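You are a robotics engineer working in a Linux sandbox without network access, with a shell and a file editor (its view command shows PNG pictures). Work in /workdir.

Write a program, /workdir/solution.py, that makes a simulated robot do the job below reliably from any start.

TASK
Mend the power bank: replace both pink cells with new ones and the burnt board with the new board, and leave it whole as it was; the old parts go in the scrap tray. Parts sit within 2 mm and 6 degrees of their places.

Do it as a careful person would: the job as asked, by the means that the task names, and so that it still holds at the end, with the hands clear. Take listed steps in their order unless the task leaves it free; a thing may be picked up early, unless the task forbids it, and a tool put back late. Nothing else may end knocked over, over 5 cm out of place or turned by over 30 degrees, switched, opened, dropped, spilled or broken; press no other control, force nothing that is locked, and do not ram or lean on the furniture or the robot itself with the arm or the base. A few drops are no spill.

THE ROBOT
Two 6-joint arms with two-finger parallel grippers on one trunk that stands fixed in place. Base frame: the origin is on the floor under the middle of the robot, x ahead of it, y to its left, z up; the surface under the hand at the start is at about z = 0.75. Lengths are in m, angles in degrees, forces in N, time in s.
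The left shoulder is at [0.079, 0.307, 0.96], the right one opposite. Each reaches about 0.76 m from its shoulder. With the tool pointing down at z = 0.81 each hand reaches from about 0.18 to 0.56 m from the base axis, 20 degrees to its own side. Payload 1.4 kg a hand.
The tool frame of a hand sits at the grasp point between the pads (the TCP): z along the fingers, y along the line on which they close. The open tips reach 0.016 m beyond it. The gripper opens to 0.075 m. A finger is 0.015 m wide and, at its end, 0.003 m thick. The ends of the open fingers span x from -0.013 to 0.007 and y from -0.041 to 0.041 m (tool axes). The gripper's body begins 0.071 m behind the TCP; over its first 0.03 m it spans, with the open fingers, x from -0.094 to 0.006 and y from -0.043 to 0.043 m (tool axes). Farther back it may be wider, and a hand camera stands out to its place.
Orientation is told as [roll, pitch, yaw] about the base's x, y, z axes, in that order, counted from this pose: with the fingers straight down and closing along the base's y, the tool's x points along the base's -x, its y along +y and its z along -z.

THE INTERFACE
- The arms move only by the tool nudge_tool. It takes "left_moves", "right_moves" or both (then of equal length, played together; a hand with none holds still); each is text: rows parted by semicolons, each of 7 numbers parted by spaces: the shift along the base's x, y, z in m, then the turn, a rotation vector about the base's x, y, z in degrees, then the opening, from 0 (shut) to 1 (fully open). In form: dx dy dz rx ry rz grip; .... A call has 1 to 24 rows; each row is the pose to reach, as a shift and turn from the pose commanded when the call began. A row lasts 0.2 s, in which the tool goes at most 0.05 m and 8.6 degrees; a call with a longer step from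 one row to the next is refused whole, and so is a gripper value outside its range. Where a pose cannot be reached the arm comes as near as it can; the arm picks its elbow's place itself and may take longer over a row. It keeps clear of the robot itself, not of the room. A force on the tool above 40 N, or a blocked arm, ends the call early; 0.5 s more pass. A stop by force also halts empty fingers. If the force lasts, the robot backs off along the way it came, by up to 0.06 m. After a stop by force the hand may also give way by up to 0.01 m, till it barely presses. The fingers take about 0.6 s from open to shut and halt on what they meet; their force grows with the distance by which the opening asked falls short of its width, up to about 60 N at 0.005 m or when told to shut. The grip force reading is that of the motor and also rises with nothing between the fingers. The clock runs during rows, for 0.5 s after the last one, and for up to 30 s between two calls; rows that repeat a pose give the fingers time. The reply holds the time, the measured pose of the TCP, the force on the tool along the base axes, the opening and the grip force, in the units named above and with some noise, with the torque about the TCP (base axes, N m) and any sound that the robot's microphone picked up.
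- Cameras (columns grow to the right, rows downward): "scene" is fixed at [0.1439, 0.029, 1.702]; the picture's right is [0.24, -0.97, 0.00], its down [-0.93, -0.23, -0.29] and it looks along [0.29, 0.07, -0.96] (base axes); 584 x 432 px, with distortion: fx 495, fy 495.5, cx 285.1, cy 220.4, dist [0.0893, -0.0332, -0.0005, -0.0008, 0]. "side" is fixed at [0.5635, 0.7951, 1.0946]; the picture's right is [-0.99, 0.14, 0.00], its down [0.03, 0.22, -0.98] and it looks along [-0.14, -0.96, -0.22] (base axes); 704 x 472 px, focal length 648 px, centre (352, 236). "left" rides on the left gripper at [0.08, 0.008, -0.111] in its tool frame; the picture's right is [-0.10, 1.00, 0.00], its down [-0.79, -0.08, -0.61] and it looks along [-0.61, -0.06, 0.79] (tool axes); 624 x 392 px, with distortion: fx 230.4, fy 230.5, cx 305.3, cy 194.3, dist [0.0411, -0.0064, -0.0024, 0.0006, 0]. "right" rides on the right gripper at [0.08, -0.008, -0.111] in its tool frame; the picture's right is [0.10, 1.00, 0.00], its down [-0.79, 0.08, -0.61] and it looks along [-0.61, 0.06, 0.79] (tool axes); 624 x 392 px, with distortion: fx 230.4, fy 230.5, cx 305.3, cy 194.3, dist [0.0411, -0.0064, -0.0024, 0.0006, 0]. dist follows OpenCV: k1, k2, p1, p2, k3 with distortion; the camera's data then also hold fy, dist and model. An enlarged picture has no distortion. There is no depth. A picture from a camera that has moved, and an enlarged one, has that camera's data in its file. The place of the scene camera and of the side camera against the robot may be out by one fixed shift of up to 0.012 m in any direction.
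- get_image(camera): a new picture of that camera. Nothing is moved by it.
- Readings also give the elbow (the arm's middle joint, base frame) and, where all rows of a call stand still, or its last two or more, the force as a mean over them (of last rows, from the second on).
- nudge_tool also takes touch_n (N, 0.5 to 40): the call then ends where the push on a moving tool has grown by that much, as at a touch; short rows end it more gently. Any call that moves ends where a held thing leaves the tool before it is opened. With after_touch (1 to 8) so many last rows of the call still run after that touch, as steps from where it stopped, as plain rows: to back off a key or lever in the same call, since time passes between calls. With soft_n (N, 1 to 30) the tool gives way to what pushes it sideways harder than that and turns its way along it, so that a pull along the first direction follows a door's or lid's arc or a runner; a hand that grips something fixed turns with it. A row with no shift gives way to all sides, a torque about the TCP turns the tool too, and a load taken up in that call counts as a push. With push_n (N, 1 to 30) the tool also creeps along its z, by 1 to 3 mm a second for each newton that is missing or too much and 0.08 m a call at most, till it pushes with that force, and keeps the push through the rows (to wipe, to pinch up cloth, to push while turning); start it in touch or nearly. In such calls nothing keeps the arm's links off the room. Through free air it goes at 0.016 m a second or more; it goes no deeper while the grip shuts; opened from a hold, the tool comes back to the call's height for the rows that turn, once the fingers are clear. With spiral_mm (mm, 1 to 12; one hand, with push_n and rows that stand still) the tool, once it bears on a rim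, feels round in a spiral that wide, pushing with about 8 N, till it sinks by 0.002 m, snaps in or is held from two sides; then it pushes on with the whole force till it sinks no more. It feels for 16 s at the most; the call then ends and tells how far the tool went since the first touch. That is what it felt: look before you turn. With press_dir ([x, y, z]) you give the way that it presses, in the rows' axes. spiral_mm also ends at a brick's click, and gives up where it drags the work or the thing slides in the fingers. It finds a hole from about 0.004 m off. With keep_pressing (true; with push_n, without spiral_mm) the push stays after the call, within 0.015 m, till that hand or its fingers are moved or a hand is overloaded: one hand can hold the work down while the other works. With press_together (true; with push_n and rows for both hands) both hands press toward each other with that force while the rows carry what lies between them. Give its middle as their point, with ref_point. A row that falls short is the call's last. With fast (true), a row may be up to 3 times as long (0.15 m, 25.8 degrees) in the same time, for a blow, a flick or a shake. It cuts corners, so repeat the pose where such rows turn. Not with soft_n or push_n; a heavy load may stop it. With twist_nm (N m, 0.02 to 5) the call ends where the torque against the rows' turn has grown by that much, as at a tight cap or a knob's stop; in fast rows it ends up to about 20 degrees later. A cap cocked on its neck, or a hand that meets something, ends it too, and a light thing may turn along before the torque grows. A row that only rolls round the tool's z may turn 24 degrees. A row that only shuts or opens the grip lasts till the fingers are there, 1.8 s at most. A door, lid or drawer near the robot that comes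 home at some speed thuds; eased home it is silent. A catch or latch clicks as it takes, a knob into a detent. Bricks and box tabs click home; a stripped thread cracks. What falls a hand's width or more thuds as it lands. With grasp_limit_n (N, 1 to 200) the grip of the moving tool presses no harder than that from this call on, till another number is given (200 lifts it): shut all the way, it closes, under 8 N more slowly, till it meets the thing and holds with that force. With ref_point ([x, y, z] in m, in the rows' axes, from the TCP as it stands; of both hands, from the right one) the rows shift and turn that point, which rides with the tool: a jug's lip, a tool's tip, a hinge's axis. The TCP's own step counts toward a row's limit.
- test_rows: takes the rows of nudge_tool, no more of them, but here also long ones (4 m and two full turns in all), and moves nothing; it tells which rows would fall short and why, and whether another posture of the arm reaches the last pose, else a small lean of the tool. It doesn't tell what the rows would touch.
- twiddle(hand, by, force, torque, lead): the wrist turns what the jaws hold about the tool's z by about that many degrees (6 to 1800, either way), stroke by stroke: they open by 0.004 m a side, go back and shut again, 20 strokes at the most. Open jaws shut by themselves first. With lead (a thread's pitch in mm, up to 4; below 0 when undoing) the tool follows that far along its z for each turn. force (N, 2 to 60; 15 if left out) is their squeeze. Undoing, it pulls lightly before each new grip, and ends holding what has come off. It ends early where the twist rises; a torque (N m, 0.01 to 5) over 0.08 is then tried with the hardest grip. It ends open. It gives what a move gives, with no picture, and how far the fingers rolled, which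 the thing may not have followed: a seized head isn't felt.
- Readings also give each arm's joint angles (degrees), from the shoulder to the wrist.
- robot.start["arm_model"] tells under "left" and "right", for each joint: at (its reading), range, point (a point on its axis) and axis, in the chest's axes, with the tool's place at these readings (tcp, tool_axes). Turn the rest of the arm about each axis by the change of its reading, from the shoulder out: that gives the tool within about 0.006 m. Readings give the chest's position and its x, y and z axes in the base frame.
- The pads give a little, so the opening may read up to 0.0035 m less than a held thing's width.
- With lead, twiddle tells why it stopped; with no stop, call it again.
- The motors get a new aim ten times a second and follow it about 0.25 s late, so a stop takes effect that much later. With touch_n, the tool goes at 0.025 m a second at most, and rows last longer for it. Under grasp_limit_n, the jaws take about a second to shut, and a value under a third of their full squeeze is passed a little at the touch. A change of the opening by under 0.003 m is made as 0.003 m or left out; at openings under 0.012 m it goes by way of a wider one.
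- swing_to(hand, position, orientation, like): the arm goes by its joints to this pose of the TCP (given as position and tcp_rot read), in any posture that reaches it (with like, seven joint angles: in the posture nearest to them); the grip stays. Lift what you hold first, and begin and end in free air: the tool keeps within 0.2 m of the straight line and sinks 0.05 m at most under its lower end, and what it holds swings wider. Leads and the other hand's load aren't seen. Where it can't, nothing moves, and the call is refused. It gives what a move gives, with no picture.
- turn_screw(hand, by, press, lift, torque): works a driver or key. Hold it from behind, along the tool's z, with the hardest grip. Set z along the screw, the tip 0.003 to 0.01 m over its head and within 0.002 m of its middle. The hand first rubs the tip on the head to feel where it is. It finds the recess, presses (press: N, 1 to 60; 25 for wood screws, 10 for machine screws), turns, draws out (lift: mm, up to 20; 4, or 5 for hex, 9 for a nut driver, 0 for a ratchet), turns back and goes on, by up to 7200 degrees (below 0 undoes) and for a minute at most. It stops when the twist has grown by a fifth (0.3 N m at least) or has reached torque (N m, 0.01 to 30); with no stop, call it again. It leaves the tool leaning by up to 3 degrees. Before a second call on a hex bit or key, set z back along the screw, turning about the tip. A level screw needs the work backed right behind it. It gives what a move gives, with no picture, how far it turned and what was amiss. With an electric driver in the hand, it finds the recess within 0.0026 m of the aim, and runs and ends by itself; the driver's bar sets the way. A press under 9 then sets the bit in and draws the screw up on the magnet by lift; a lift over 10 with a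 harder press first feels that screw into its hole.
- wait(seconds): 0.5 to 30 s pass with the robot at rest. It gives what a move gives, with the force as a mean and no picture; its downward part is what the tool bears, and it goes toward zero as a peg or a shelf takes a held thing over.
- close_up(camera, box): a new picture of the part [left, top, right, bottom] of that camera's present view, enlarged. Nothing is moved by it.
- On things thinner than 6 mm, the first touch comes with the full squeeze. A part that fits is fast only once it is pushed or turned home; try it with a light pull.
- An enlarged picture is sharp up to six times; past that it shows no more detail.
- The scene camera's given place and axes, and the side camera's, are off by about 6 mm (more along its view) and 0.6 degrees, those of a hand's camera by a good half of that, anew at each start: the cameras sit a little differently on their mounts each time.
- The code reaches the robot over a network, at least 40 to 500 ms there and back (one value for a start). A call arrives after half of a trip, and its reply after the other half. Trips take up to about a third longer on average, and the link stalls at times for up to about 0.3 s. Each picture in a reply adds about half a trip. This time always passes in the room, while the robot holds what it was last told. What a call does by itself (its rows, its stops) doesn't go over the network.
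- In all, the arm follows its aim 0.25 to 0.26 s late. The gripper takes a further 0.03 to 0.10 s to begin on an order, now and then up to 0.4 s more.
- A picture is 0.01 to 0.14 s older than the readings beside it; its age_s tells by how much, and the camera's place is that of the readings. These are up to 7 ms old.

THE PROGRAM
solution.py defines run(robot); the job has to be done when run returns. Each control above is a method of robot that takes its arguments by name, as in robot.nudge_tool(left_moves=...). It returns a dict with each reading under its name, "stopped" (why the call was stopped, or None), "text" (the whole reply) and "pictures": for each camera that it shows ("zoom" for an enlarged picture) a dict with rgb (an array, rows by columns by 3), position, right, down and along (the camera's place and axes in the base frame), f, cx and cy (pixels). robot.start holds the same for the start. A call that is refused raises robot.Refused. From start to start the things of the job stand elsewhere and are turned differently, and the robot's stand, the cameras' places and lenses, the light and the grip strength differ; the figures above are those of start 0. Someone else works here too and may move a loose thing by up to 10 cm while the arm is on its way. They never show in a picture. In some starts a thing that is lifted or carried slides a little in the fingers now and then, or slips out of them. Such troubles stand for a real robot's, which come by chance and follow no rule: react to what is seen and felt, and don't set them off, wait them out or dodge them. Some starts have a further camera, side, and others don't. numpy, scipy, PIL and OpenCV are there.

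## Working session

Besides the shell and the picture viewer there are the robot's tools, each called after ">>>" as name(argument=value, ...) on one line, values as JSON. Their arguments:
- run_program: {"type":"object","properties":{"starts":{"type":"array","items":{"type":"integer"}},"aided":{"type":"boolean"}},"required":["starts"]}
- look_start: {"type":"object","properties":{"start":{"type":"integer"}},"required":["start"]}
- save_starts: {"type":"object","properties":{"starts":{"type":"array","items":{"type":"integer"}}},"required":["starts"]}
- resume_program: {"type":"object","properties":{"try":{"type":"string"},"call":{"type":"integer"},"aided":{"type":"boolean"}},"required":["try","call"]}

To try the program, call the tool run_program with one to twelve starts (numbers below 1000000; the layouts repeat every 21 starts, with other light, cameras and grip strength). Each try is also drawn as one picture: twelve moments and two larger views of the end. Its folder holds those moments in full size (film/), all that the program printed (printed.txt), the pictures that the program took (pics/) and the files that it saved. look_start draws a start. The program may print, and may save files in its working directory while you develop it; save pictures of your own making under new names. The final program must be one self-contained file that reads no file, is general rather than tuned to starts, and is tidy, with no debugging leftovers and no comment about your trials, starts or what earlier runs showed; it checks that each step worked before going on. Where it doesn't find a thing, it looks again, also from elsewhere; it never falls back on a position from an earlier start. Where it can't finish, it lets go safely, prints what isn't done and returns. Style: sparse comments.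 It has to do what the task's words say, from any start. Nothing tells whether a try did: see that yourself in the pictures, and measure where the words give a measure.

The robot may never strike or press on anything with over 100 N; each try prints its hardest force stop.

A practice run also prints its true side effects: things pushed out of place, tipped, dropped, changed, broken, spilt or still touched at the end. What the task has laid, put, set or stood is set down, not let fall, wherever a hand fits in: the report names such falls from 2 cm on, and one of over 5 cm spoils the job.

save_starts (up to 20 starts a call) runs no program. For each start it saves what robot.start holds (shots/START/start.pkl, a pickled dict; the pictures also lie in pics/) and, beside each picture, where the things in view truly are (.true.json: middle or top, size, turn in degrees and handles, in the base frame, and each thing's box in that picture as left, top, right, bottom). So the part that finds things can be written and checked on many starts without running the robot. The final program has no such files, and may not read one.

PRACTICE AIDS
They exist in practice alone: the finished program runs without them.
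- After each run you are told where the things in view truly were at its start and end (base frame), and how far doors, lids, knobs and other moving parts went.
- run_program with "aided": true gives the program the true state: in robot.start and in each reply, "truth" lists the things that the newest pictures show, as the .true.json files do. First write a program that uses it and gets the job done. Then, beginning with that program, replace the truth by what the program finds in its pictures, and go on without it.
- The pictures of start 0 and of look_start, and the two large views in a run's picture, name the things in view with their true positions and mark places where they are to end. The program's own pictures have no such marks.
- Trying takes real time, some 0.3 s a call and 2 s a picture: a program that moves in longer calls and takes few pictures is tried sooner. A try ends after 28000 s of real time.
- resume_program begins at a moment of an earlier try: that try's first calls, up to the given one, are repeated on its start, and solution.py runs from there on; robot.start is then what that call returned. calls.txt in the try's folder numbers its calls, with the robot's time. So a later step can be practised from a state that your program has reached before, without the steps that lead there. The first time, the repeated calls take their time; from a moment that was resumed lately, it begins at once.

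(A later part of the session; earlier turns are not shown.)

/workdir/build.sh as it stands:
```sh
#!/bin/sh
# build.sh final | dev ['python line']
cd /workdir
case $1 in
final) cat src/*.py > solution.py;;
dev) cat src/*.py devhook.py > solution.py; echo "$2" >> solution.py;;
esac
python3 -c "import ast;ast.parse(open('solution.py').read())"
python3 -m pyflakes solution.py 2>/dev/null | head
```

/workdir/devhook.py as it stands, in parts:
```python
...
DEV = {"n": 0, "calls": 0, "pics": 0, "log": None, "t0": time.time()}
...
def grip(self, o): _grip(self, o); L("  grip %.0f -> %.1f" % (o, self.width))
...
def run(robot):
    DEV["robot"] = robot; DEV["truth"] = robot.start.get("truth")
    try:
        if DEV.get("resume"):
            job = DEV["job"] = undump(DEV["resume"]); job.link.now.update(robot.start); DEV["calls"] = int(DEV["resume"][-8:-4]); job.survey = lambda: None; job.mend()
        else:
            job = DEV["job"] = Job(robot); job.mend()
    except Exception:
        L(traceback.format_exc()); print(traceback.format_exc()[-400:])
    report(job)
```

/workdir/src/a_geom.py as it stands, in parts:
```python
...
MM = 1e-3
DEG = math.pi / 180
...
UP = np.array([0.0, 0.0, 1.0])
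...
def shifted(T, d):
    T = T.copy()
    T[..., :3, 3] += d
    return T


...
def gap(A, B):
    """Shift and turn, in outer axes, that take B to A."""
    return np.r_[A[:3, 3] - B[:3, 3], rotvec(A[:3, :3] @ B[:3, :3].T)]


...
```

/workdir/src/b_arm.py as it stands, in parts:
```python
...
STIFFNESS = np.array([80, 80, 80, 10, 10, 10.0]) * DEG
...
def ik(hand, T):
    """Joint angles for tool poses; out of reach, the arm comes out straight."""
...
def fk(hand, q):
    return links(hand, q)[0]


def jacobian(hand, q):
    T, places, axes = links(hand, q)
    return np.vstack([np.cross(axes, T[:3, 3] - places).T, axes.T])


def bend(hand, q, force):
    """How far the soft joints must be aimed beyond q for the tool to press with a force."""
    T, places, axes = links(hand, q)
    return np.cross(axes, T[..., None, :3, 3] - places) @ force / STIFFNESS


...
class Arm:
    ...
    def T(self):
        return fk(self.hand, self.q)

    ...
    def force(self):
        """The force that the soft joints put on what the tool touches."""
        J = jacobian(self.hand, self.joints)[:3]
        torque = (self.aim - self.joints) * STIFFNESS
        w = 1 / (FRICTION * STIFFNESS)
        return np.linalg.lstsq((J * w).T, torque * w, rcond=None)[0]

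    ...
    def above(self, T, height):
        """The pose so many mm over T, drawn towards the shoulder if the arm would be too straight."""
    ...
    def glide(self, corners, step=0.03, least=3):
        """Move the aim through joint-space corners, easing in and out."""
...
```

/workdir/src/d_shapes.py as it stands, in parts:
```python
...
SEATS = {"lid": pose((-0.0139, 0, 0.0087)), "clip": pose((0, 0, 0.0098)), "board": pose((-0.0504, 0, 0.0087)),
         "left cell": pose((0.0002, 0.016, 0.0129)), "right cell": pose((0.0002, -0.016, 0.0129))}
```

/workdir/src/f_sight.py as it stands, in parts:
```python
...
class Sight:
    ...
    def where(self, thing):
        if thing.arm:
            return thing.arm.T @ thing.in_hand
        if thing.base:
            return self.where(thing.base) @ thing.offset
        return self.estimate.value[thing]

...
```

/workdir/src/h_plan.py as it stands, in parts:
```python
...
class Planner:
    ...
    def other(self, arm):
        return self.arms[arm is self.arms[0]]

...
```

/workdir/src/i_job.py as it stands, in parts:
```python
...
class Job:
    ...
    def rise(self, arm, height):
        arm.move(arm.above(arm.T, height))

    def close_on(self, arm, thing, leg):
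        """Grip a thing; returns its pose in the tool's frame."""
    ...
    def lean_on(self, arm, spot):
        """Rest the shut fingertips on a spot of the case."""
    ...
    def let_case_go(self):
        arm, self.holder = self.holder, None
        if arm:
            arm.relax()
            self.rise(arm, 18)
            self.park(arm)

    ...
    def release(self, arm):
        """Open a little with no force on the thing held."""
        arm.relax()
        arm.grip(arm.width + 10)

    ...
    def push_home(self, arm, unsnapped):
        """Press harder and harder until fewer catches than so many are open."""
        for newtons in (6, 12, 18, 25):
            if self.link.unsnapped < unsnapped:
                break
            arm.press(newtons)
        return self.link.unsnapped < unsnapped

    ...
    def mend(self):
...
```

View /workdir/v/a.png

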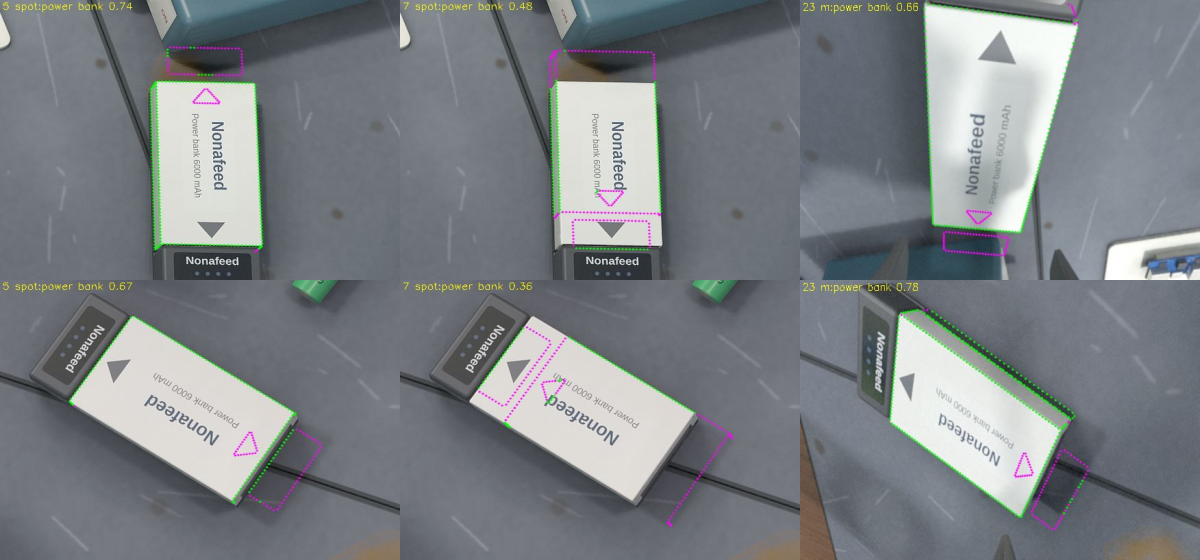

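```bash
cd /workdir && ./lg 036_start17 1 62 | grep -v "  way"; echo; ./lg 036_start13 1 60 | grep -v "  way"
```

```text
PICK_UP c26 power bank [left cost 0.0 A tilt -18 roll 0 last [370. 130.] 50]
  down [-0.1 0.4 1. 0. -0.1 -0.1] q [ 19. 65. 53. 48. 81. -25.] F [ 0.2 -0.1 -0.8]
  grip 0 -> 57.4
SET_DOWN c47 power bank [370. 130.] 50 
  down [ 0.6 -0.9 -1. -0.2 -0.1 0.1] q [ 30. 32. 113. 33. 107. 80.] F [ 0.6 -0.3 -3. ]
  >> c56 nudge_tool  heard: pop
  press 4 [ 0. 0. -9.8 0. 0. 0. ] -> [ 0.1 0.6 -0.6 0.2 0.1 -0.1] over 9
  >> c59 nudge_tool  heard: snap
  grip 67 -> 67.3
PULL_OUT c61 lid [right cost 3.5 A tilt -30 roll 0 mat [560. -40.] 45]
HOLD_CASE c61 left [56.  5.] 120 
  down [-0. 0.1 -0.9 -0.1 -0. -0. ] q [ 5. 45. 94. 46. 55. -5.] F [ 0.1 -1.2 -2.6]
  press 18  -> [ 0.5 1.5 -2.8 0.7 -0.2 -0.1] over 53
  down [-0.8 0. -0. -0.2 0. 0.1] q [57. 44. 92. 12. 92. 7.] F [-0.2 -0. 0.2]
  grip 0 -> 57.2
  grip 75 -> 75.0
  !! c104 the lid did not come loose
RECOVER c104
PULL_OUT c109 lid [right cost 8.8 A tilt -18 roll 0 mat [540. -60.] 45]
HOLD_CASE c109 left [58.  6.] 120 
  !! c115 the power bank is not to be seen
RECOVER c115
FIND c116 power bank
PULL_OUT c120 lid [right cost 5.2 A tilt -18 roll 0 mat [540. -60.] 45]
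HOLD_CASE c120 left [59.  0.] 90 
  down [-0.6 -0.2 -4. -0. 0.2 -0.1] q [ 9. 68. 58. 88. 50. -42.] F [ 0.3 -0.3 0.3]
  press 24  -> [ 2.4 1.2 -4.9 0.1 -1. -0.5] over 100
  >> c132 nudge_tool  right hand out of reach, approached as far as the arm can: row 3 (row 3: the arm would meet the other arm; short by 0.005 m and 0.0 degrees) the right forearm leant on 
  !! c133 the right arm was stopped: out of reach
RECOVER c133
  >> c134 nudge_tool  left hand out of reach, approached as far as the arm can: row 7 (row 7: the arm would meet the other arm; short by 0.01 m and 2.0 degrees)
PULL_OUT c134 lid [right cost 11.2 A tilt -40 roll 0 mat [580. -40.] -30]
HOLD_CASE c134 left [54.  3.] 120 
  down [ 1.5 0.3 -1.8 0.1 -0.4 -0.1] q [ 8. 44. 93. 48. 62. -2.] F [-1.4 -2.9 7. ]
  >> c146 nudge_tool stopped in row 12 (left hand): the force on the tool passed its limit at 42 N (the readings are from after the stop); the commanded pose is now the measured one
  !! c147 the left arm was stopped: stopped in row 12 (left hand): the force on the tool passed its limit at 42 N (the readings are from after the stop); the commanded pose is now the measur
RECOVER c147
PULL_OUT c151 lid [right cost 13.6 A tilt -40 roll 0 mat [580. -20.] -15]
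HOLD_CASE c151 left [55.  0.] 90 
  down [-0. 0.4 -1.6 0.3 0.2 -0.2] q [ 13. 54. 75. 67. 66. -29.] F [-0.7 -0.6 -2.4]
  press 30  -> [ 3. 1.3 -4.3 0.4 -0.8 -0.3] over 86
  down [ 0.2 0.2 0.7 0.1 -0.1 0.1] q [ 57. 39. 106. -7. 92. 6.] F [ 0.5 0.6 -0.9]
  grip 0 -> 57.1
SET_DOWN c192 lid [580. -40.] -30 
  down [ 6.9 3.8 8.6 0.9 -2.2 -0.4] q [ 35. 68. 47. 40. 126. 59.] F [ 0.9 1.2 -5.7]
  !! c199 something is in the way of the lid

PICK_UP c26 power bank [right cost 0.0 B tilt -18 roll 0 last [490. -20.] -70]
  down [-0.1 -0.1 -0. -0. 0.2 -0.1] q [22. 50. 81. 33. 89. -3.] F [ 0.4 0.2 -1. ]
  grip 0 -> 57.3
SET_DOWN c50 power bank [490. -20.] -70 
  down [ 1.1 -2. 2. -0.5 -0.5 0.1] q [ 31. 65. 52. 61. 72. -78.] F [ 0.5 0.3 -2.8]
  press 4 [ 0. 0. -9.8 0. 0. 0. ] -> [-0. -0.4 -0.7 0.1 0. -0.1] over 16
  >> c59 nudge_tool  heard: pop
  >> c61 nudge_tool  heard: snap
  grip 67 -> 67.2
PULL_OUT c65 lid [left cost 4.7 A tilt -30 roll 0 mat [ 340. -160.] -30]
HOLD_CASE c65 right [56. -5.] -120 
  down [ 1.1 -0.9 -0.7 0. -0. -0.2] q [15. 57. 71. 37. 58. 30.] F [ 0.5 1.6 -1.7]
  press 18  -> [-0.4 -1.7 -3.5 -0.6 0. -0.1] over 88
  down [ 0.6 -0.2 0.3 0.2 0. 0. ] q [ 33. 48. 84. 22. 73. -33.] F [ 0.1 -0.2 -0.7]
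  grip 0 -> 57.0
  grip 75 -> 74.9
  !! c110 the lid did not come loose
RECOVER c110
PULL_OUT c116 lid [left cost 9.1 A tilt -40 roll 0 mat [ 460. -160.] -15]
HOLD_CASE c116 right [54. -3.] -120 
  down [ 0.9 0.2 -0.4 0.2 -0.1 0. ] q [19. 59. 64. 47. 68. 31.] F [ 0.5 1.4 -2.6]
  press 21  -> [-0.5 -2.4 -4.4 -0.7 0. -0. ] over 93
  down [-0.8 -0.2 -0.1 -0.2 0.2 0.1] q [ 30. 43. 99. 5. 66. -32.] F [ 0.5 -0.6 -1.3]
  grip 0 -> 57.0
  grip 75 -> 74.9
  !! c158 the lid did not come loose
RECOVER c158
PULL_OUT c164 lid [left cost 8.2 A tilt -18 roll 0 mat [ 340. -160.] -30]
HOLD_CASE c164 right [58. -6.] -120 
  down [ 0.8 1.9 0. 0.6 -0.3 0. ] q [15. 55. 83. 22. 49. 34.] F [ 0.5 0.8 -1.7]
  press 24  -> [-1.3 -1.4 -5.5 -0.9 0.1 0. ] over 115
  down [ 0. 0.3 -0.2 0. 0.2 0. ] q [ 35. 53. 71. 39. 80. -34.] F [ 0.2 -0.3 -0.8]
  grip 0 -> 57.3
  grip 75 -> 74.9
  !! c208 the lid did not come loose
RECOVER c208
PICK_UP c214 power bank [right cost 0.3 B tilt -18 roll 0 last [460.  25.] -60]
  down [ 0. 0.5 -0.2 0. -0. -0. ] q [ 35. 65. 52. 61. 72. -75.] F [-0. 0.2 -0.7]
  grip 0 -> 57.3
SET_DOWN c237 power bank [460.  25.] -60 
  >> c243 nudge_tool  heard: pop
  down [ 0.6 -1.6 1.3 -0.4 -0.1 0.1] q [ 37. 67. 47. 65. 72. -83.] F [ 0.4 1. -4. ]
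  press 4 [ 0. 0. -9.8 0. 0. 0. ] -> [ 0.7 -1.3 -0.4 -0.4 0.2 -0.1] over 16
  >> c248 nudge_tool  heard: snap
```

```bash
cd /workdir && python3 - <<'E'
def sub(f,a,b,n=1):
    s=open(f).read(); assert s.count(a)>=1,(f,a); open(f,'w').write(s.replace(a,b,n))
sub('devhook.py','job.survey = lambda: None; job.mend()','job.survey = lambda: None; DEV.get("exp", Job.mend)(job)')
E
cat > exp1.py <<'E'
DEV["resume"]="/workdir/runs/036_start13/s0065.pkl"
def exp(job):
    s=job.sight; part=job.lid
    leg=job.planner.leg(part,(s.where(job.case)@SEATS['lid'])[None],np.zeros(1),True,True)
    arm=leg.arm; holder=job.planner.other(arm); G0=leg.grasp.copy()
    hold=shifted(leg.hold,(-0.003,0,0))
    job.lean_on(holder,hold); job.holder=holder; q0=holder.joints
    for N,lat,xp in ((18,0,0),(18,5,0),(26,0,0),(18,0,14),(26,6,14)):
        C=s.where(job.case)
        holder.glide([q0+bend(holder.hand,q0,-N*UP-lat*C[:3,0])],0.012)
        leg.grasp=shifted(G0,(xp*MM,0,0))
        try: job.close_on(arm,part,leg)
        except Trouble as e: print(e); continue
        R=s.where(job.case)[:3,:3]
        start,aim,h0=arm.T,fk(arm.hand,arm.aim),holder.T; u=job.link.unsnapped
        print('N',N,'lat',lat,'x',xp,'holdF',(holder.force@R).round(1))
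        for lift in range(8,61,5):
            arm.glide([ik(arm.hand,arm.above(aim,lift))])
            print(' ',lift,(gap(arm.T,start)[:3]@R*1e3).round(1),'F',(arm.force@R).round(1),'h',(gap(holder.T,h0)[:3]@R*1e3).round(1),'POP'*(job.link.unsnapped>u))
            if job.link.unsnapped>u or gap(arm.T,start)[2]>.008: break
        arm.glide([ik(arm.hand,aim)],0.012)
        if job.link.unsnapped>u: job.push_home(arm,u+1)
        job.release(arm); arm.grip(75); job.rise(arm,40)
    job.let_case_go()
DEV["exp"]=exp
E
./build.sh dev "$(cat exp1.py)"
```

```text
(no output)
```

>>> resume_program(try="036_start13", call=65)

```text
start 13: the program ran to its end; ended at 362 s after 181 calls; force stops 0; side effects: none; picture: runs/037_start13/film.png
truly, at the start (base frame, m): power bank case middle [0.503, -0.114, 0.763], turned -154.0 degrees; new board middle [0.487, 0.141, 0.766], turned -142.0 degrees; new green cell middle [0.556, 0.063, 0.759], turned 62.0 degrees; new green cell middle [0.582, 0.296, 0.759], turned -47.0 degrees; white power bank lid middle [0.516, -0.108, 0.768], turned -154.0 degrees; burnt board middle [0.549, -0.092, 0.763], turned -154.0 degrees; scrap tray top [0.354, -0.037, 0.754], turned 50.0 degrees; large water bottle middle [0.366, -0.325, 0.907], turned -95.0 degrees; blue bottle cap middle [0.366, -0.325, 1.061], turned -95.0 degrees; red scrap tray middle [0.354, -0.037, 0.765], turned 50.0 degrees; clear swing hood middle [0.473, -0.505, 0.943], turned to -0.0 degrees (shut 0.0, open 72.0); blue swing-hood box middle [0.482, -0.512, 0.912], turned -135.0 degrees; tall black gift box lid middle [0.563, -0.472, 0.946], turned -135.0 degrees; tall black gift box middle [0.563, -0.472, 0.92], turned -135.0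 degrees; white glue spreader middle [0.629, -0.22, 0.753], turned -127.0 degrees; white spares tray middle [0.511, 0.174, 0.756], turned -142.0 degrees
truly, at the end (base frame, m): power bank case middle [0.462, 0.012, 0.763], turned -70.0 degrees; new board middle [0.487, 0.141, 0.766], turned -142.0 degrees; new green cell middle [0.556, 0.063, 0.759], turned 62.0 degrees; new green cell middle [0.582, 0.296, 0.759], turned -47.0 degrees; white power bank lid middle [0.457, 0.025, 0.768], turned -70.0 degrees; burnt board middle [0.445, 0.059, 0.763], turned -70.0 degrees; scrap tray top [0.354, -0.037, 0.754], turned 50.0 degrees; blue bottle cap middle [0.366, -0.325, 1.061], turned -95.0 degrees; red scrap tray middle [0.354, -0.037, 0.765], turned 50.0 degrees; white spares tray middle [0.511, 0.174, 0.756], turned -142.0 degrees; warmer switch middle [0.637, 0.019, 0.783], slid to -0.0 (shut 0.0, open 0.016); large water bottle middle [0.366, -0.325, 0.907], turned -95.0 degrees; screen warmer middle [0.742, 0.007, 0.785], turned -135.0 degrees; white glue spreader middle [0.629, -0.22, 0.753], turned -127.0 degrees; clear swing hood middle [0.473, -0.505, 0.943], turned to -0.0 degrees (shut 0.0, open 72.0); white lotion bottle cap middle [0.482, -0.609, 1.048], turned -108.0 degrees
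truly, parts that move: clear swing hood turns from 0 (shut) to 72 (open) degrees: -0 at the start, -0 to -0 on the way, -0 at the end; watch bracelet end turns from 0 (shut) to 100 (open) degrees: -0 at the start, -0 to -0 on the way, -0 at the end; warmer switch slides from 0 (shut) to 16 (open) mm: -0 at the start, -0 to -0 on the way, -0 at the end
F [-4.7 -2.9 15.1] h [-7.7 -3.1  1.2] 
N 18 lat 5 x 0 holdF [ -2.2  -1.  -15.5]
  8 [-0.3  0.8  0.8] F [-1.7 -0.3  2.8] h [-0.1 -0.1 -0. ] 
  13 [-0.2 -0.   1.7] F [-2.8 -0.6  4.9] h [-0.4 -0.1  0.1] 
  18 [-2.4  1.3  1.5] F [-3.3 -1.1  6.4] h [-1.1 -0.2  0.1] 
  23 [-3.2  1.1  2.4] F [-3.7 -1.4  7.8] h [-2.1 -0.3  0.2] 
  28 [-4.9 -0.6  4.2] F [-3.5 -1.5  8.7] h [-4.5 -1.   0.4] 
  33 [-7.3 -1.   5.8] F [-3.4 -1.7  9.5] h [-6.2 -1.4  0.6] 
  38 [-9.6 -1.5  6.8] F [-3.7 -2.  11.3] h [-8.  -2.3  0.6] 
  43 [-12.4  -2.3   8.1] F [-3.7 -2.3 12.8] h [-9.9 -3.3  0.9] 
N 26 lat 0 x 0 holdF [  3.6  -1.4 -23.1]
  8 [-0.1  0.5  0.4] F [-1.4 -0.7  2.6] h [0.  0.1 0. ] 
  13 [-0.1  0.5  1.7] F [-2.5 -1.2  4.8] h [ 0.1 -0.1  0.1] 
  18 [-0.1 -0.   1.9] F [-3.5 -1.6  6.9] h [ 0.1 -0.   0.3] 
  23 [ 0.7 -0.5  2.5] F [-4.  -1.9  8.1] h [ 0.1 -0.   0.3] 
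  28 [ 0.2 -0.2  3.3] F [-4.7 -2.2  9.8] h [ 0.  -0.2  0.4] 
  33 [-0.2  0.1  3.8] F [-5.8 -2.7 12. ] h [-0.1 -0.3  0.5] 
  38 [-0.8  0.6  5.3] F [-6.  -2.9 12.8] h [-0.7 -0.7  0.7] 
  43 [-1.5  0.6  6.7] F [-6.4 -3.3 14.3] h [-0.8 -1.   1. ] 
  48 [-1.4  0.4  8.2] F [-6.6 -3.4 15.1] h [-0.7 -1.2  1.5] 
N 18 lat 0 x 14 holdF [  3.1  -1.2 -16.2]
  8 [ 0.3 -0.2  0.9] F [-1.8 -0.6  2.8] h [0.  0.  0.1] 
  13 [ 0.2 -0.2  1.2] F [-2.9 -1.1  5. ] h [0.  0.  0.1] 
  18 [-0.2 -0.1  1.7] F [-4.2 -1.6  7.4] h [-0.  -0.1  0.2] 
  23 [-0.4 -0.3  2.1] F [-5.  -2.   9.4] h [-0.1 -0.3  0.3] 
  28 [-1.5  0.4  3.3] F [-4.8 -2.2  9.6] h [-0.6 -1.   0.5] 
  33 [-2.7 -0.1  4.5] F [-4.5 -2.2  9.8] h [-1.9 -1.8  0.6] 
  38 [-3.1 -0.5  5. ] F [-5.1 -2.5 11.4] h [-2.5 -2.4  0.7] 
  43 [-4.8 -0.8  6.6] F [-5.1 -2.7 12.4] h [-3.8 -3.5  0.9] 
  48 [-6.2 -1.7  7. ] F [-5.7 -3.  14.5] h [-4.9 -4.1  1.2] 
  53 [-8.1 -3.3  8.6] F [-5.  -2.9 14.6] h [-7.2 -5.4  1.5] 
N 26 lat 6 x 14 holdF [ -1.5  -1.5 -22.5]
  8 [-0.3  0.5  0.9] F [-1.4 -0.3  2.1] h [-0.1  0.   0.1] 
  13 [-0.5  0.6  1.1] F [-2.7 -0.8  4.5] h [-0.2 -0.   0.1] 
  18 [-0.7  0.4  1.7] F [-3.3 -1.1  5.9] h [-0.6  0.   0.2] 
  23 [-1.1  0.3  2.1] F [-4.4 -1.6  8.2] h [-0.9 -0.1  0.3] 
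  28 [-2.7  0.4  3.1] F [-4.3 -1.8  8.8] h [-2.2 -1.4 -0.4] 
  33 [-3.8 -0.1  4.3] F [-4.8 -2.1 10.5] h [-3.2 -1.8 -0.1] 
  38 [-4.9 -0.8  4.7] F [-5.  -2.3 11.6] h [-4.2 -1.7 -0. ] 
  43 [-6.5 -0.3  6.1] F [-5.2 -2.6 13. ] h [-5.5 -2.1  0.2] 
  48 [-8.4 -1.   7.8] F [-5.  -2.8 13.9] h [-7.  -2.1  0.7] 
  53 [-10.2  -1.2   8.6] F [-4.7 -3.  14.5] h [-8.  -2.4  1.1] 
troubles 0 calls 246 pics 26 real 315 cpu 10
```

```bash
cd /workdir && python3 - <<'E'
import glob,re
for lg in sorted(glob.glob('runs/03[46]_start*/log.txt')):
    run=lg.split('/')[1]; calls=[l.split() for l in open(f'runs/{run}/calls.txt') if l[0].isdigit()]
    kind={int(c[0]):c[3] for c in calls if len(c)>3}; out=[]; cur=None
    for l in open(lg):
        m=re.match(r'([A-Z_]+) c(\d+) (.*)',l)
        if m and m[1]!='HOLD_CASE': cur=m if m[1]=='PULL_OUT' else None
        if m and m[1]=='PICK_UP' and 'power' in l: out.append('(moved)')
        p=re.match(r'  >> c(\d+) .*heard: pop',l)
        if p and cur:
            c=int(p[1]); k=c
            while kind[k]!='close_up': k-=1
            out.append('%s %d'%(cur[3].split(' [')[0].split()[-1],c-k-4)); cur=None
        if 'come loose' in l: out.append('X')
    print(run,*out,sep=', ')
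E
sed -n 1,3p runs/036_start13/calls.txt
```

```text
034_start0, (moved), lid 3, clip 3, cell 2, cell 2, board 1
034_start1, lid 5, clip 3, board 2
034_start10, lid 5, clip 3, cell 3, cell 3, board 2
034_start11, lid 7, clip 2, cell 2, cell 2, board 1
034_start2, lid 5, clip 3, board 2
034_start3, lid 2, clip 2, cell 2, cell 2, board 1
034_start5, (moved), lid 4, clip 5, cell 5, cell 4, board 4, (moved)
034_start6, (moved), lid 3, clip 1, cell 2, cell 5, board 1, (moved)
034_start7, lid 3, clip 3, cell 3, cell 1, board 4
034_start8, (moved), lid 3, clip 4, cell 2, cell 2, board 2, (moved)
036_start0, (moved)
036_start11, lid 4, clip 2, cell 2, cell 2, board 1
036_start12, lid 4, clip 3, cell 2, cell 2, board 1
036_start13, (moved), X, X, X, (moved), lid 9, clip 2, cell 4, cell 4, board 2, (moved)
036_start14, (moved)
036_start15, (moved), lid 2, clip 2, cell 3, cell 3, board 1, (moved)
036_start16, lid 3, clip 3, cell 3, cell 0, board 2
036_start17, (moved), X
036_start18, lid 5, clip 2, cell 1, cell 3, board 1
036_start19, (moved)
036_start30, lid 3, clip 4, cell 4, cell 3, board 5
036_start4, lid 5, clip 2, cell 2, cell 2, board 4
1 0.9 s swing_to
2 1.1 s close_up
3 3.7 s nudge_tool
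```

```bash
cd /workdir && for r in 034_start0 034_start5 034_start6 034_start8 036_start15 036_start13; do echo "== $r"; grep -v "^    f\|^    wait\|  way" runs/$r/log.txt | awk '/^PULL_OUT.*clip/{exit} /heard|PULL_OUT|HOLD_C|press [12][0-9]|!!/{print}' | cut -c1-100 | tail -8; done
```

```text
== 034_start0
PULL_OUT c60 lid [left cost 2.6 A tilt -30 roll 0 mat [ 420. -180.] -60]
HOLD_CASE c60 right  
  press 18  -> [ 1.6 -1.9 -2.7 -0.5 -0.4 0.2] over 36
  >> c97 nudge_tool  heard: pop
== 034_start5
PULL_OUT c63 lid [left cost 4.6 A tilt -25 roll 0 mat [ 340. -160.] -30]
HOLD_CASE c63 right  
  press 18  -> [-5.2 -2.4 -4.9 -0.8 1.2 -0.1] over 100
  >> c103 nudge_tool  heard: pop
== 034_start6
PULL_OUT c65 lid [left cost 4.3 A tilt -30 roll 0 mat [540.  40.] -45]
HOLD_CASE c65 right  
  press 18  -> [ 2. -1.5 -2.2 -0.4 -0.5 0.2] over 42
  >> c99 nudge_tool  heard: pop
== 034_start8
PULL_OUT c65 lid [left cost 2.3 A tilt -25 roll 0 mat [520. -40.] -15]
HOLD_CASE c65 right  
  press 18  -> [-0.5 -2.9 -4. -0.7 0. 0.1] over 58
  >> c100 nudge_tool  heard: pop
== 036_start15
PULL_OUT c63 lid [left cost 3.5 A tilt -25 roll 0 mat [420.  20.] -90]
HOLD_CASE c63 right [59.  0.] -90 
  press 18  -> [ 0.5 -2.4 -3.4 -0.6 -0.1 -0.3] over 70
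  >> c98 nudge_tool  heard: pop
== 036_start13
  press 24  -> [-1.3 -1.4 -5.5 -0.9 0.1 0. ] over 115
  !! c208 the lid did not come loose
  >> c243 nudge_tool  heard: pop
  >> c248 nudge_tool  heard: snap
PULL_OUT c250 lid [left cost 4.5 A tilt -30 roll 0 mat [ 340. -160.] -30]
HOLD_CASE c250 right [56. -5.] -120 
  press 18  -> [-0.7 -0.9 -4.3 -0.8 0. 0.1] over 87
  >> c288 nudge_tool  heard: pop
```

```bash
cd /workdir
cat > exp1.py <<'E'
DEV["resume"]="/workdir/runs/036_start13/s0065.pkl"
def exp(job):
    s=job.sight; part=job.lid
    leg=job.planner.leg(part,(s.where(job.case)@SEATS['lid'])[None],np.zeros(1),True,True)
    arm=leg.arm; holder=job.planner.other(arm); G0=leg.grasp.copy()
    hold=shifted(leg.hold,(-0.003,0,0))
    job.lean_on(holder,hold); job.holder=holder; q0=holder.joints
    holder.glide([q0+bend(holder.hand,q0,-26*UP)],0.012)
    for xp,mode in ((0,'up'),(18,'up'),(10,'roll'),(10,'pitch')):
        leg.grasp=shifted(G0,(xp*MM,0,0))
        try: job.close_on(arm,part,leg)
        except Trouble as e: print(e); continue
        R=s.where(job.case)[:3,:3]
        start,aim,h0,q=arm.T,arm.aim,holder.T,arm.joints; u=job.link.unsnapped
        print('x',xp,mode)
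        J_=jacobian(arm.hand,q)
        steps={'up':[(f,0,0) for f in (6,9,12,15,18,21)],'roll':[(9,m,0) for m in (0,.3,-.3,.6,-.6)],'pitch':[(9,0,m) for m in (0,.3,-.3,.6,-.6)]}[mode]
        for f,mx,my in steps:
            arm.glide([q+J_.T@np.r_[f*UP,R@(mx,my,0)]/STIFFNESS],0.012)
            g=gap(arm.T,start)
            print(' ',f,mx,my,(g[:3]@R*1e3).round(1),(g[3:]@R/DEG).round(1),'h',(gap(holder.T,h0)[:3]@R*1e3).round(1),'POP'*(job.link.unsnapped>u))
            if job.link.unsnapped>u or g[2]>.012: break
        if job.link.unsnapped>u: return
        arm.glide([aim],0.012)
        job.release(arm); arm.grip(75); job.rise(arm,40)
    job.let_case_go()
DEV["exp"]=exp
E
./build.sh dev "$(cat exp1.py)"
```

```text
(no output)
```

>>> resume_program(try="036_start13", call=65)

```text
start 13: the program ran to its end; ended at 164 s after 44 calls; force stops 0; side effects: pb case is still touched; pb lid is still touched; picture: runs/038_start13/film.png
truly, at the start (base frame, m): power bank case middle [0.503, -0.114, 0.763], turned -154.0 degrees; new board middle [0.487, 0.141, 0.766], turned -142.0 degrees; new green cell middle [0.556, 0.063, 0.759], turned 62.0 degrees; new green cell middle [0.582, 0.296, 0.759], turned -47.0 degrees; white power bank lid middle [0.516, -0.108, 0.768], turned -154.0 degrees; burnt board middle [0.549, -0.092, 0.763], turned -154.0 degrees; scrap tray top [0.354, -0.037, 0.754], turned 50.0 degrees; large water bottle middle [0.366, -0.325, 0.907], turned -95.0 degrees; blue bottle cap middle [0.366, -0.325, 1.061], turned -95.0 degrees; red scrap tray middle [0.354, -0.037, 0.765], turned 50.0 degrees; clear swing hood middle [0.473, -0.505, 0.943], turned to -0.0 degrees (shut 0.0, open 72.0); blue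 swing-hood box middle [0.482, -0.512, 0.912], turned -135.0 degrees; tall black gift box lid middle [0.563, -0.472, 0.946], turned -135.0 degrees; tall black gift box middle [0.563, -0.472, 0.92], turned -135.0 degrees; white glue spreader middle [0.629, -0.22, 0.753], turned -127.0 degrees; white spares tray middle [0.511, 0.174, 0.756], turned -142.0 degrees
truly, at the end (base frame, m): power bank case middle [0.483, -0.015, 0.765], turned -69.0 degrees; new board middle [0.487, 0.141, 0.766], turned -142.0 degrees; new green cell middle [0.556, 0.063, 0.759], turned 62.0 degrees; new green cell middle [0.582, 0.296, 0.759], turned -47.0 degrees; white power bank lid middle [0.478, -0.002, 0.77], turned -69.0 degrees; burnt board middle [0.465, 0.033, 0.766], turned -69.0 degrees; scrap tray top [0.354, -0.037, 0.754], turned 50.0 degrees; red scrap tray middle [0.354, -0.037, 0.765], turned 50.0 degrees; warmer switch middle [0.637, 0.019, 0.783], slid to -0.0 (shut 0.0, open 0.016); white spares tray middle [0.511, 0.174, 0.756], turned -142.0 degrees; white glue spreader middle [0.629, -0.22, 0.753], turned -127.0 degrees; screen warmer middle [0.742, 0.007, 0.785], turned -135.0 degrees; glue tin lid middle [0.686, -0.262, 0.767], turned -135.0 degrees; frame glue tin middle [0.686, -0.262, 0.759], turned -135.0 degrees; large water bottle middle [0.366, -0.325, 0.907], turned -95.0 degrees; blue parts tray middle [0.795, -0.18, 0.758], turned -131.0 degrees
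truly, parts that move: clear swing hood turns from 0 (shut) to 72 (open) degrees: -0 at the start, -0 to -0 on the way, -0 at the end; warmer switch slides from 0 (shut) to 16 (open) mm: -0 at the start, -0 to -0 on the way, -0 at the end
x 0 up
  6 0 0 [0.5 0.7 1.1] [ 0.2 -0.2  0. ] h [ 0.  -0.   0.1] 
  9 0 0 [0.6 1.8 2.4] [ 0.3 -0.2  0.2] h [ 0.  -0.   0.1] 
  12 0 0 [0.7 2.1 3.2] [ 0.3 -0.2  0.1] h [-0.1  0.   0.2] 
  15 0 0 [1.5 1.9 3.9] [ 0.5 -0.2 -0. ] h [-0.1  0.1  0.2] 
 way, column) for column in np.array(knots).T]).T))
    ~~~~~~~~~^^^^^^^^^^^^^^^^^^^^^^^^^^^^^^^^^^^^^^^^^^^^^^^^^^^^^^^^^^^^^^^^^^^^^^^^^^^^^^^^^^^
  File "solution.py", line 398, in play
    raise Trouble("the %s arm was stopped: %s" % (self.hand, stopped))
<run_path>.Trouble: the left arm was stopped: stopped in row 4 (left hand): the arm was blocked; the commanded pose is now the measured one

troubles 0 calls 109 pics 11 real 53 cpu 3
```

```bash
cd /workdir && sed -i "s/for xp,mode in .*/for xp,mode in ((10,'roll'),(10,'pitch'),(10,'yaw')):/; s/'pitch':\[(9,0,m) for m in (0,.3,-.3,.6,-.6)\]/'pitch':[(9,0,m) for m in (0,.3,-.3,.6,-.6)],'yaw':[(9,0,m) for m in (0,.3,-.3,.6,-.6)]/; s/R@(mx,my,0)/R@((mx,my,0) if mode!='yaw' else (0,0,my))/" exp1.py && ./build.sh dev "$(cat exp1.py)"
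```

```text
(no output)
```

>>> resume_program(try="036_start13", call=65)

```text
start 13: the program ran to its end; ended at 260 s after 106 calls; force stops 0; side effects: none; picture: runs/039_start13/film.png
truly, at the start (base frame, m): power bank case middle [0.503, -0.114, 0.763], turned -154.0 degrees; new board middle [0.487, 0.141, 0.766], turned -142.0 degrees; new green cell middle [0.556, 0.063, 0.759], turned 62.0 degrees; new green cell middle [0.582, 0.296, 0.759], turned -47.0 degrees; white power bank lid middle [0.516, -0.108, 0.768], turned -154.0 degrees; burnt board middle [0.549, -0.092, 0.763], turned -154.0 degrees; scrap tray top [0.354, -0.037, 0.754], turned 50.0 degrees; large water bottle middle [0.366, -0.325, 0.907], turned -95.0 degrees; blue bottle cap middle [0.366, -0.325, 1.061], turned -95.0 degrees; red scrap tray middle [0.354, -0.037, 0.765], turned 50.0 degrees; clear swing hood middle [0.473, -0.505, 0.943], turned to -0.0 degrees (shut 0.0, open 72.0); blue swing-hood box middle [0.482, -0.512, 0.912], turned -135.0 degrees; tall black gift box lid middle [0.563, -0.472, 0.946], turned -135.0 degrees; tall black gift box middle [0.563, -0.472, 0.92], turned -135.0 degrees; white glue spreader middle [0.629, -0.22, 0.753], turned -127.0 degrees; white spares tray middle [0.511, 0.174, 0.756], turned -142.0 degrees
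truly, at the end (base frame, m): power bank case middle [0.485, -0.015, 0.763], turned -69.0 degrees; new board middle [0.487, 0.141, 0.766], turned -142.0 degrees; new green cell middle [0.556, 0.063, 0.759], turned 62.0 degrees; new green cell middle [0.582, 0.296, 0.759], turned -47.0 degrees; white power bank lid middle [0.48, -0.002, 0.768], turned -69.0 degrees; burnt board middle [0.467, 0.033, 0.763], turned -69.0 degrees; scrap tray top [0.354, -0.037, 0.754], turned 50.0 degrees; blue bottle cap middle [0.366, -0.325, 1.061], turned -95.0 degrees; red scrap tray middle [0.354, -0.037, 0.765], turned 50.0 degrees; warmer switch middle [0.637, 0.019, 0.783], slid to -0.0 (shut 0.0, open 0.016); white spares tray middle [0.511, 0.174, 0.756], turned -142.0 degrees; large water bottle middle [0.366, -0.325, 0.907], turned -95.0 degrees; screen warmer middle [0.742, 0.007, 0.785], turned -135.0 degrees; white glue spreader middle [0.629, -0.22, 0.753], turned -127.0 degrees; clear swing hood middle [0.473, -0.505, 0.943], turned to -0.0 degrees (shut 0.0, open 72.0); glue tin lid middle [0.686, -0.262, 0.767], turned -135.0 degrees
truly, parts that move: clear swing hood turns from 0 (shut) to 72 (open) degrees: -0 at the start, -0 to -0 on the way, -0 at the end; warmer switch slides from 0 (shut) to 16 (open) mm: -0 at the start, -0 to -0 on the way, -0 at the end
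x 10 roll
  9 0 0 [1.4 1.2 2.9] [ 0.4 -0.4  0.1] h [-0.  -0.1 -0. ] 
  9 0.3 0 [1.3 1.6 2.9] [ 0.6 -0.2  0.1] h [ 0.  0. -0.] 
  9 -0.3 0 [1.3 0.4 2.5] [ 0.2 -0.3  0.2] h [0.  0.  0.1] 
  9 0.6 0 [0.8 2.7 2.8] [ 0.8 -0.1 -0. ] h [ 0.  0. -0.] 
  9 -0.6 0 [1.  0.5 2.2] [-0.1 -0.2  0.2] h [ 0.   0.1 -0. ] 
x 10 pitch
  9 0 0 [1.4 1.2 2.4] [ 0.2 -0.4  0.1] h [0. 0. 0.] 
  9 0 0.3 [1.3 1.  2.5] [ 0.3 -0.1  0. ] h [0. 0. 0.] 
  9 0 -0.3 [1.6 1.3 2.4] [ 0.2 -0.4  0.1] h [0. 0. 0.] 
  9 0 0.6 [0.2 1.6 1.9] [0.4 0.2 0.2] h [-0.2 -0.   0. ] 
  9 0 -0.6 [2.  1.4 3. ] [ 0.2 -0.3 -0. ] h [-0.1  0.1  0.1] 
x 10 yaw
  9 0 0 [1.4 1.1 2.8] [ 0.3 -0.1 -0. ] h [0.  0.  0.1] 
  9 0 0.3 [0.2 2.5 3. ] [ 0.2 -0.1  0.3] h [0.  0.  0.1] 
  9 0 -0.3 [1.7 0.6 2.7] [ 0.3 -0.3 -0.3] h [0. 0. 0.] 
  9 0 0.6 [0.2 2.5 2.5] [ 0.1 -0.2  1. ] h [ 0.1  0.1 -0. ] 
  9 0 -0.6 [2.4 0.6 2.8] [ 0.7 -0.2 -0.5] h [0.  0.1 0.1] 
troubles 0 calls 171 pics 20 real 130 cpu 7
```

```bash
cd /workdir && grep -n "c115\|c147" runs/036_start17/log.txt | head -3; awk '/^FIND c116/{p=1} p{print} /RECOVER c147/{exit}' runs/036_start17/log.txt | cut -c1-260; grep -h ">>" runs/036_*/log.txt | grep -v heard | cut -c1-230
```

```text
72:  !! c115 the power bank is not to be seen
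73:RECOVER c115
102:  !! c147 the left arm was stopped: stopped in row 12 (left hand): the force on the tool passed its limit at 42 N (the readings are from after the stop); the commanded pose is now the measured one
FIND c116 power bank
    f41 l spot:power bank 0.34 61 [ 5.9 -7.4 1.3 -5.5 -3.2 3.5]
    f42 l spot:power bank 0.36 62 [-9.8 10.2 -3. 5.1 4.4 4.8]
    f43 l spot:power bank 0.13 19 [ 3.6 1.7 3. -1.4 5.2 7.9]
    f44 l spot:power bank 0.11 36 [-1.3 -6.5 3.6 -2.3 4.2 -8. ]
    f45 l spot:power bank 0.79 321 [ -8.5 -9.6 7.1 -5.9 4.9 -10.9]
    f46 l spot:power bank 0.34 130 [ -8.9 -11.3 0.2 -1.7 -2.1 -8.1]
PULL_OUT c120 lid [right cost 5.2 A tilt -18 roll 0 mat [540. -60.] 45]
HOLD_CASE c120 left [59.  0.] 90 
  way left cost 0.0 top 102
    f47 l m:power bank 0.84 290 [-2.1 -3.3 4.9 -4.5 4.4 -2.7]
    f48 l m:power bank 0.82 265 [-2. -3.4 0. -3.3 3.3 -0.8]
  down [-0.6 -0.2 -4. -0. 0.2 -0.1] q [ 9. 68. 58. 88. 50. -42.] F [ 0.3 -0.3 0.3]
  press 24  -> [ 2.4 1.2 -4.9 0.1 -1. -0.5] over 100
  way right cost 0.0 top 358
  >> c132 nudge_tool  right hand out of reach, approached as far as the arm can: row 3 (row 3: the arm would meet the other arm; short by 0.005 m and 0.0 degrees) the right forearm leant on something, up to 6 N
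  !! c133 the right arm was stopped: out of reach
RECOVER c133
  >> c134 nudge_tool  left hand out of reach, approached as far as the arm can: row 7 (row 7: the arm would meet the other arm; short by 0.01 m and 2.0 degrees)
PULL_OUT c134 lid [right cost 11.2 A tilt -40 roll 0 mat [580. -40.] -30]
HOLD_CASE c134 left [54.  3.] 120 
  way right cost 0.0 top 369
  way left cost 0.4 top 136
    f49 l m:power bank 0.70 265 [10.9 8.4 -6.7 1.3 -0.6 0.7]
    f50 l m:power bank 0.60 242 [-2.8 -2.3 -1.5 -1.5 -0. -0.9]
    f51 l m:power bank 0.60 241 [-2.8 -2.3 -1.5 -1.5 -0. -1. ]
  down [ 1.5 0.3 -1.8 0.1 -0.4 -0.1] q [ 8. 44. 93. 48. 62. -2.] F [-1.4 -2.9 7. ]
  >> c146 nudge_tool stopped in row 12 (left hand): the force on the tool passed its limit at 42 N (the readings are from after the stop); the commanded pose is now the measured one
  !! c147 the left arm was stopped: stopped in row 12 (left hand): the force on the tool passed its limit at 42 N (the readings are from after the stop); the commanded pose is now the measured one
RECOVER c147
  >> c46 nudge_tool  right hand out of reach, approached as far as the arm can: row 8 (row 8: the arm would meet the robot's body; short by 0.003 m and 1.0 degrees)
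  >> c352 nudge_tool  left hand out of reach, approached as far as the arm can: row 3 (row 3: the arm would meet the robot's body; short by 0.003 m and 0.0 degrees)
  >> c132 nudge_tool  right hand out of reach, approached as far as the arm can: row 3 (row 3: the arm would meet the other arm; short by 0.005 m and 0.0 degrees) the right forearm leant on something, up to 6 N
  >> c134 nudge_tool  left hand out of reach, approached as far as the arm can: row 7 (row 7: the arm would meet the other arm; short by 0.01 m and 2.0 degrees)
  >> c146 nudge_tool stopped in row 12 (left hand): the force on the tool passed its limit at 42 N (the readings are from after the stop); the commanded pose is now the measured one
```

```bash
cd /workdir && grep -v "^    f\|^    wait" runs/036_start12/log.txt | head -14 | cut -c1-150; echo; grep -v "^    f\|^    wait" runs/036_start16/log.txt | grep -B9 -A9 "c352 nudge" | cut -c1-150; grep -v "^    f\|^    wait" runs/036_start16/log.txt | grep -B3 -A0 "do not get down" | cut -c1-150;  grep -v "^    f\|^    wait" runs/036_start12/log.txt | grep -B3 -A5 "in the way of" | cut -c1-150; grep -B8 -A10 "not to be seen" runs/036_start18/log.txt | cut -c1-130
```

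```text
PULL_OUT c31 lid [left cost 5.5 A tilt -35 roll 0 mat [ 420. -200.] -45]
HOLD_CASE c31 right [57.  0.] -90 
  way right cost 0.0 top 363
  down [ 0. 3.8 -0.7 1.2 0.1 0.3] q [ 18. 17. 149. -20. 72. 64.] F [ 0.8 1. -2.9]
  >> c46 nudge_tool  right hand out of reach, approached as far as the arm can: row 8 (row 8: the arm would meet the robot's body; short by 0.003 m an
  !! c47 the right arm was stopped: out of reach
RECOVER c47
  way right cost 0.0 top 371
PULL_OUT c51 lid [left cost 4.7 A tilt -30 roll 0 mat [ 420. -180.] -45]
HOLD_CASE c51 right [59.  7.] -60 
  way right cost 0.0 top 360
  down [ 0.9 1.2 -0.1 1.4 0.1 0.2] q [ 7. 35. 135. -13. 37. 28.] F [ 0.6 1.7 -2.9]
  press 21  -> [-1.4 -0.9 -4.5 -1.1 -0. 0. ] over 69
  way left cost 0.0 top 363

  grip 0 -> 16.9
  way right cost 0.0 top 371
SET_DOWN c324 pink cell [ 275. -223.] -75 scrap tray
  way left cost 0.0 top 86
  down [ 1.5 -0.8 2.6 0.2 -0.5 0. ] q [67. 54. 74. 18. 88. -4.] F [ 0.6 -1.6 -2.6]
  press 4 z 15.6 -> z 15.2 over 29
  grip 27 -> 26.7
PICK_UP c339 new cell [left cost 11.2 B tilt -25 roll 0 mat [400.  40.] 60]
  way left cost 0.0 top 87
  >> c352 nudge_tool  left hand out of reach, approached as far as the arm can: row 3 (row 3: the arm would meet the robot's body; short by 0.003 m an
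  !! c353 the left arm was stopped: out of reach
RECOVER c353
PICK_UP c354 new cell [left cost 14.1 B tilt -18 roll 20 mat [400.  40.] -135]
  way left cost 1.4 top 128
  down [-0.2 -1.3 0.1 0. -0. -0.1] q [ 53. 38. 106. 56. 74. -91.] F [ 0.2 -0.4 1.8]
  grip 0 -> 16.9
SET_DOWN c371 new cell [400.  40.] -135 
  way left cost 0.0 top 52
  down [ 0.8 0.2 -1.4 0.2 -0.1 0. ] q [ 40. 45. 89. 44. 109. 86.] F [ 0.9 -0.3 -2.6]
PICK_UP c196 new cell [left cost 11.8 B tilt 10 roll -10 last [341. -73.] -116]
  way left cost 0.0 top 82
  down [-0.4 0.8 22.3 0.9 0.4 -0. ] q [ 32. 54. 71. 56. 107. -36.] F [ 2.2 1.3 -8.2]
  !! c206 the fingers do not get down beside the new cell
SET_DOWN c407 burnt board [524. -80.] -51 scrap tray
  way left cost 0.0 top 66
  down [ 8.2 1.6 17.3 0.3 -2.2 0. ] q [39. 68. 44. 33. 85. -6.] F [ 2.5 -1.9 -7. ]
  !! c415 something is in the way of the burnt board
RECOVER c415
SET_DOWN c418 burnt board [480. -20.] -60 
  way left cost 0.0 top 78
  down [ 1.1 0.4 -1. 0.1 -0.1 -0. ] q [ 36. 51. 81. 16. 79. -17.] F [ 1. -1.1 -2.4]
  press 4 z -1.0 -> z -1.7 over 27
    f190 l m:power bank 0.85 615 [-1.6 -0.9 -0. 0.1 0.1 -0.4]
    f191 l m:power bank 0.83 586 [ 0.5 -0. 1. 0.1 0.3 -0.1]
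   TRUE [ 0. -0.  0.] yaw 0 tilt 0
PICK_UP c522 lid [left cost 0.0 A tilt -18 roll 0 last [363.   5.] -56]
  way left cost 0.0 top 82
    f192 l m:lid 0.95 200 [ 0.9 0.8 -1.8 0.1 0.3 0. ]
    f193 l m:lid 0.10 18 [ 4.3 4.9 -1. -0. 0. 2.7]
    f194 l m:lid 0.30 49 [ 21.1 -21.9 -0.9 -0.1 -0.1 0.9]
  !! c526 the lid is not to be seen
RECOVER c526
FIND c527 lid
    f195 l spot:lid 0.78 169 [-2.5 3.8 -0.8 -0. 0.2 -0.6]
    f196 l spot:lid 0.91 195 [-2.5 3.8 -0.8 -0.1 0.2 -0.6]
    f197 l spot:lid 0.91 195 [-2.5 3.8 -0.8 -0.1 0.2 -0.6]
PICK_UP c529 lid [left cost 1.5 A tilt -35 roll 0 last [363.   5.] -56]
  way left cost 0.0 top 88
    f198 l m:lid 0.91 190 [-0.5 -2.2 -0.3 -0.3 0.1 0. ]
    f199 l m:lid 0.90 190 [-0.5 0.1 -0.4 -0.2 -0. -0. ]
    f200 l m:lid 0.90 192 [ 0.5 0.4 -0.2 -0.2 -0.1 0.1]
```

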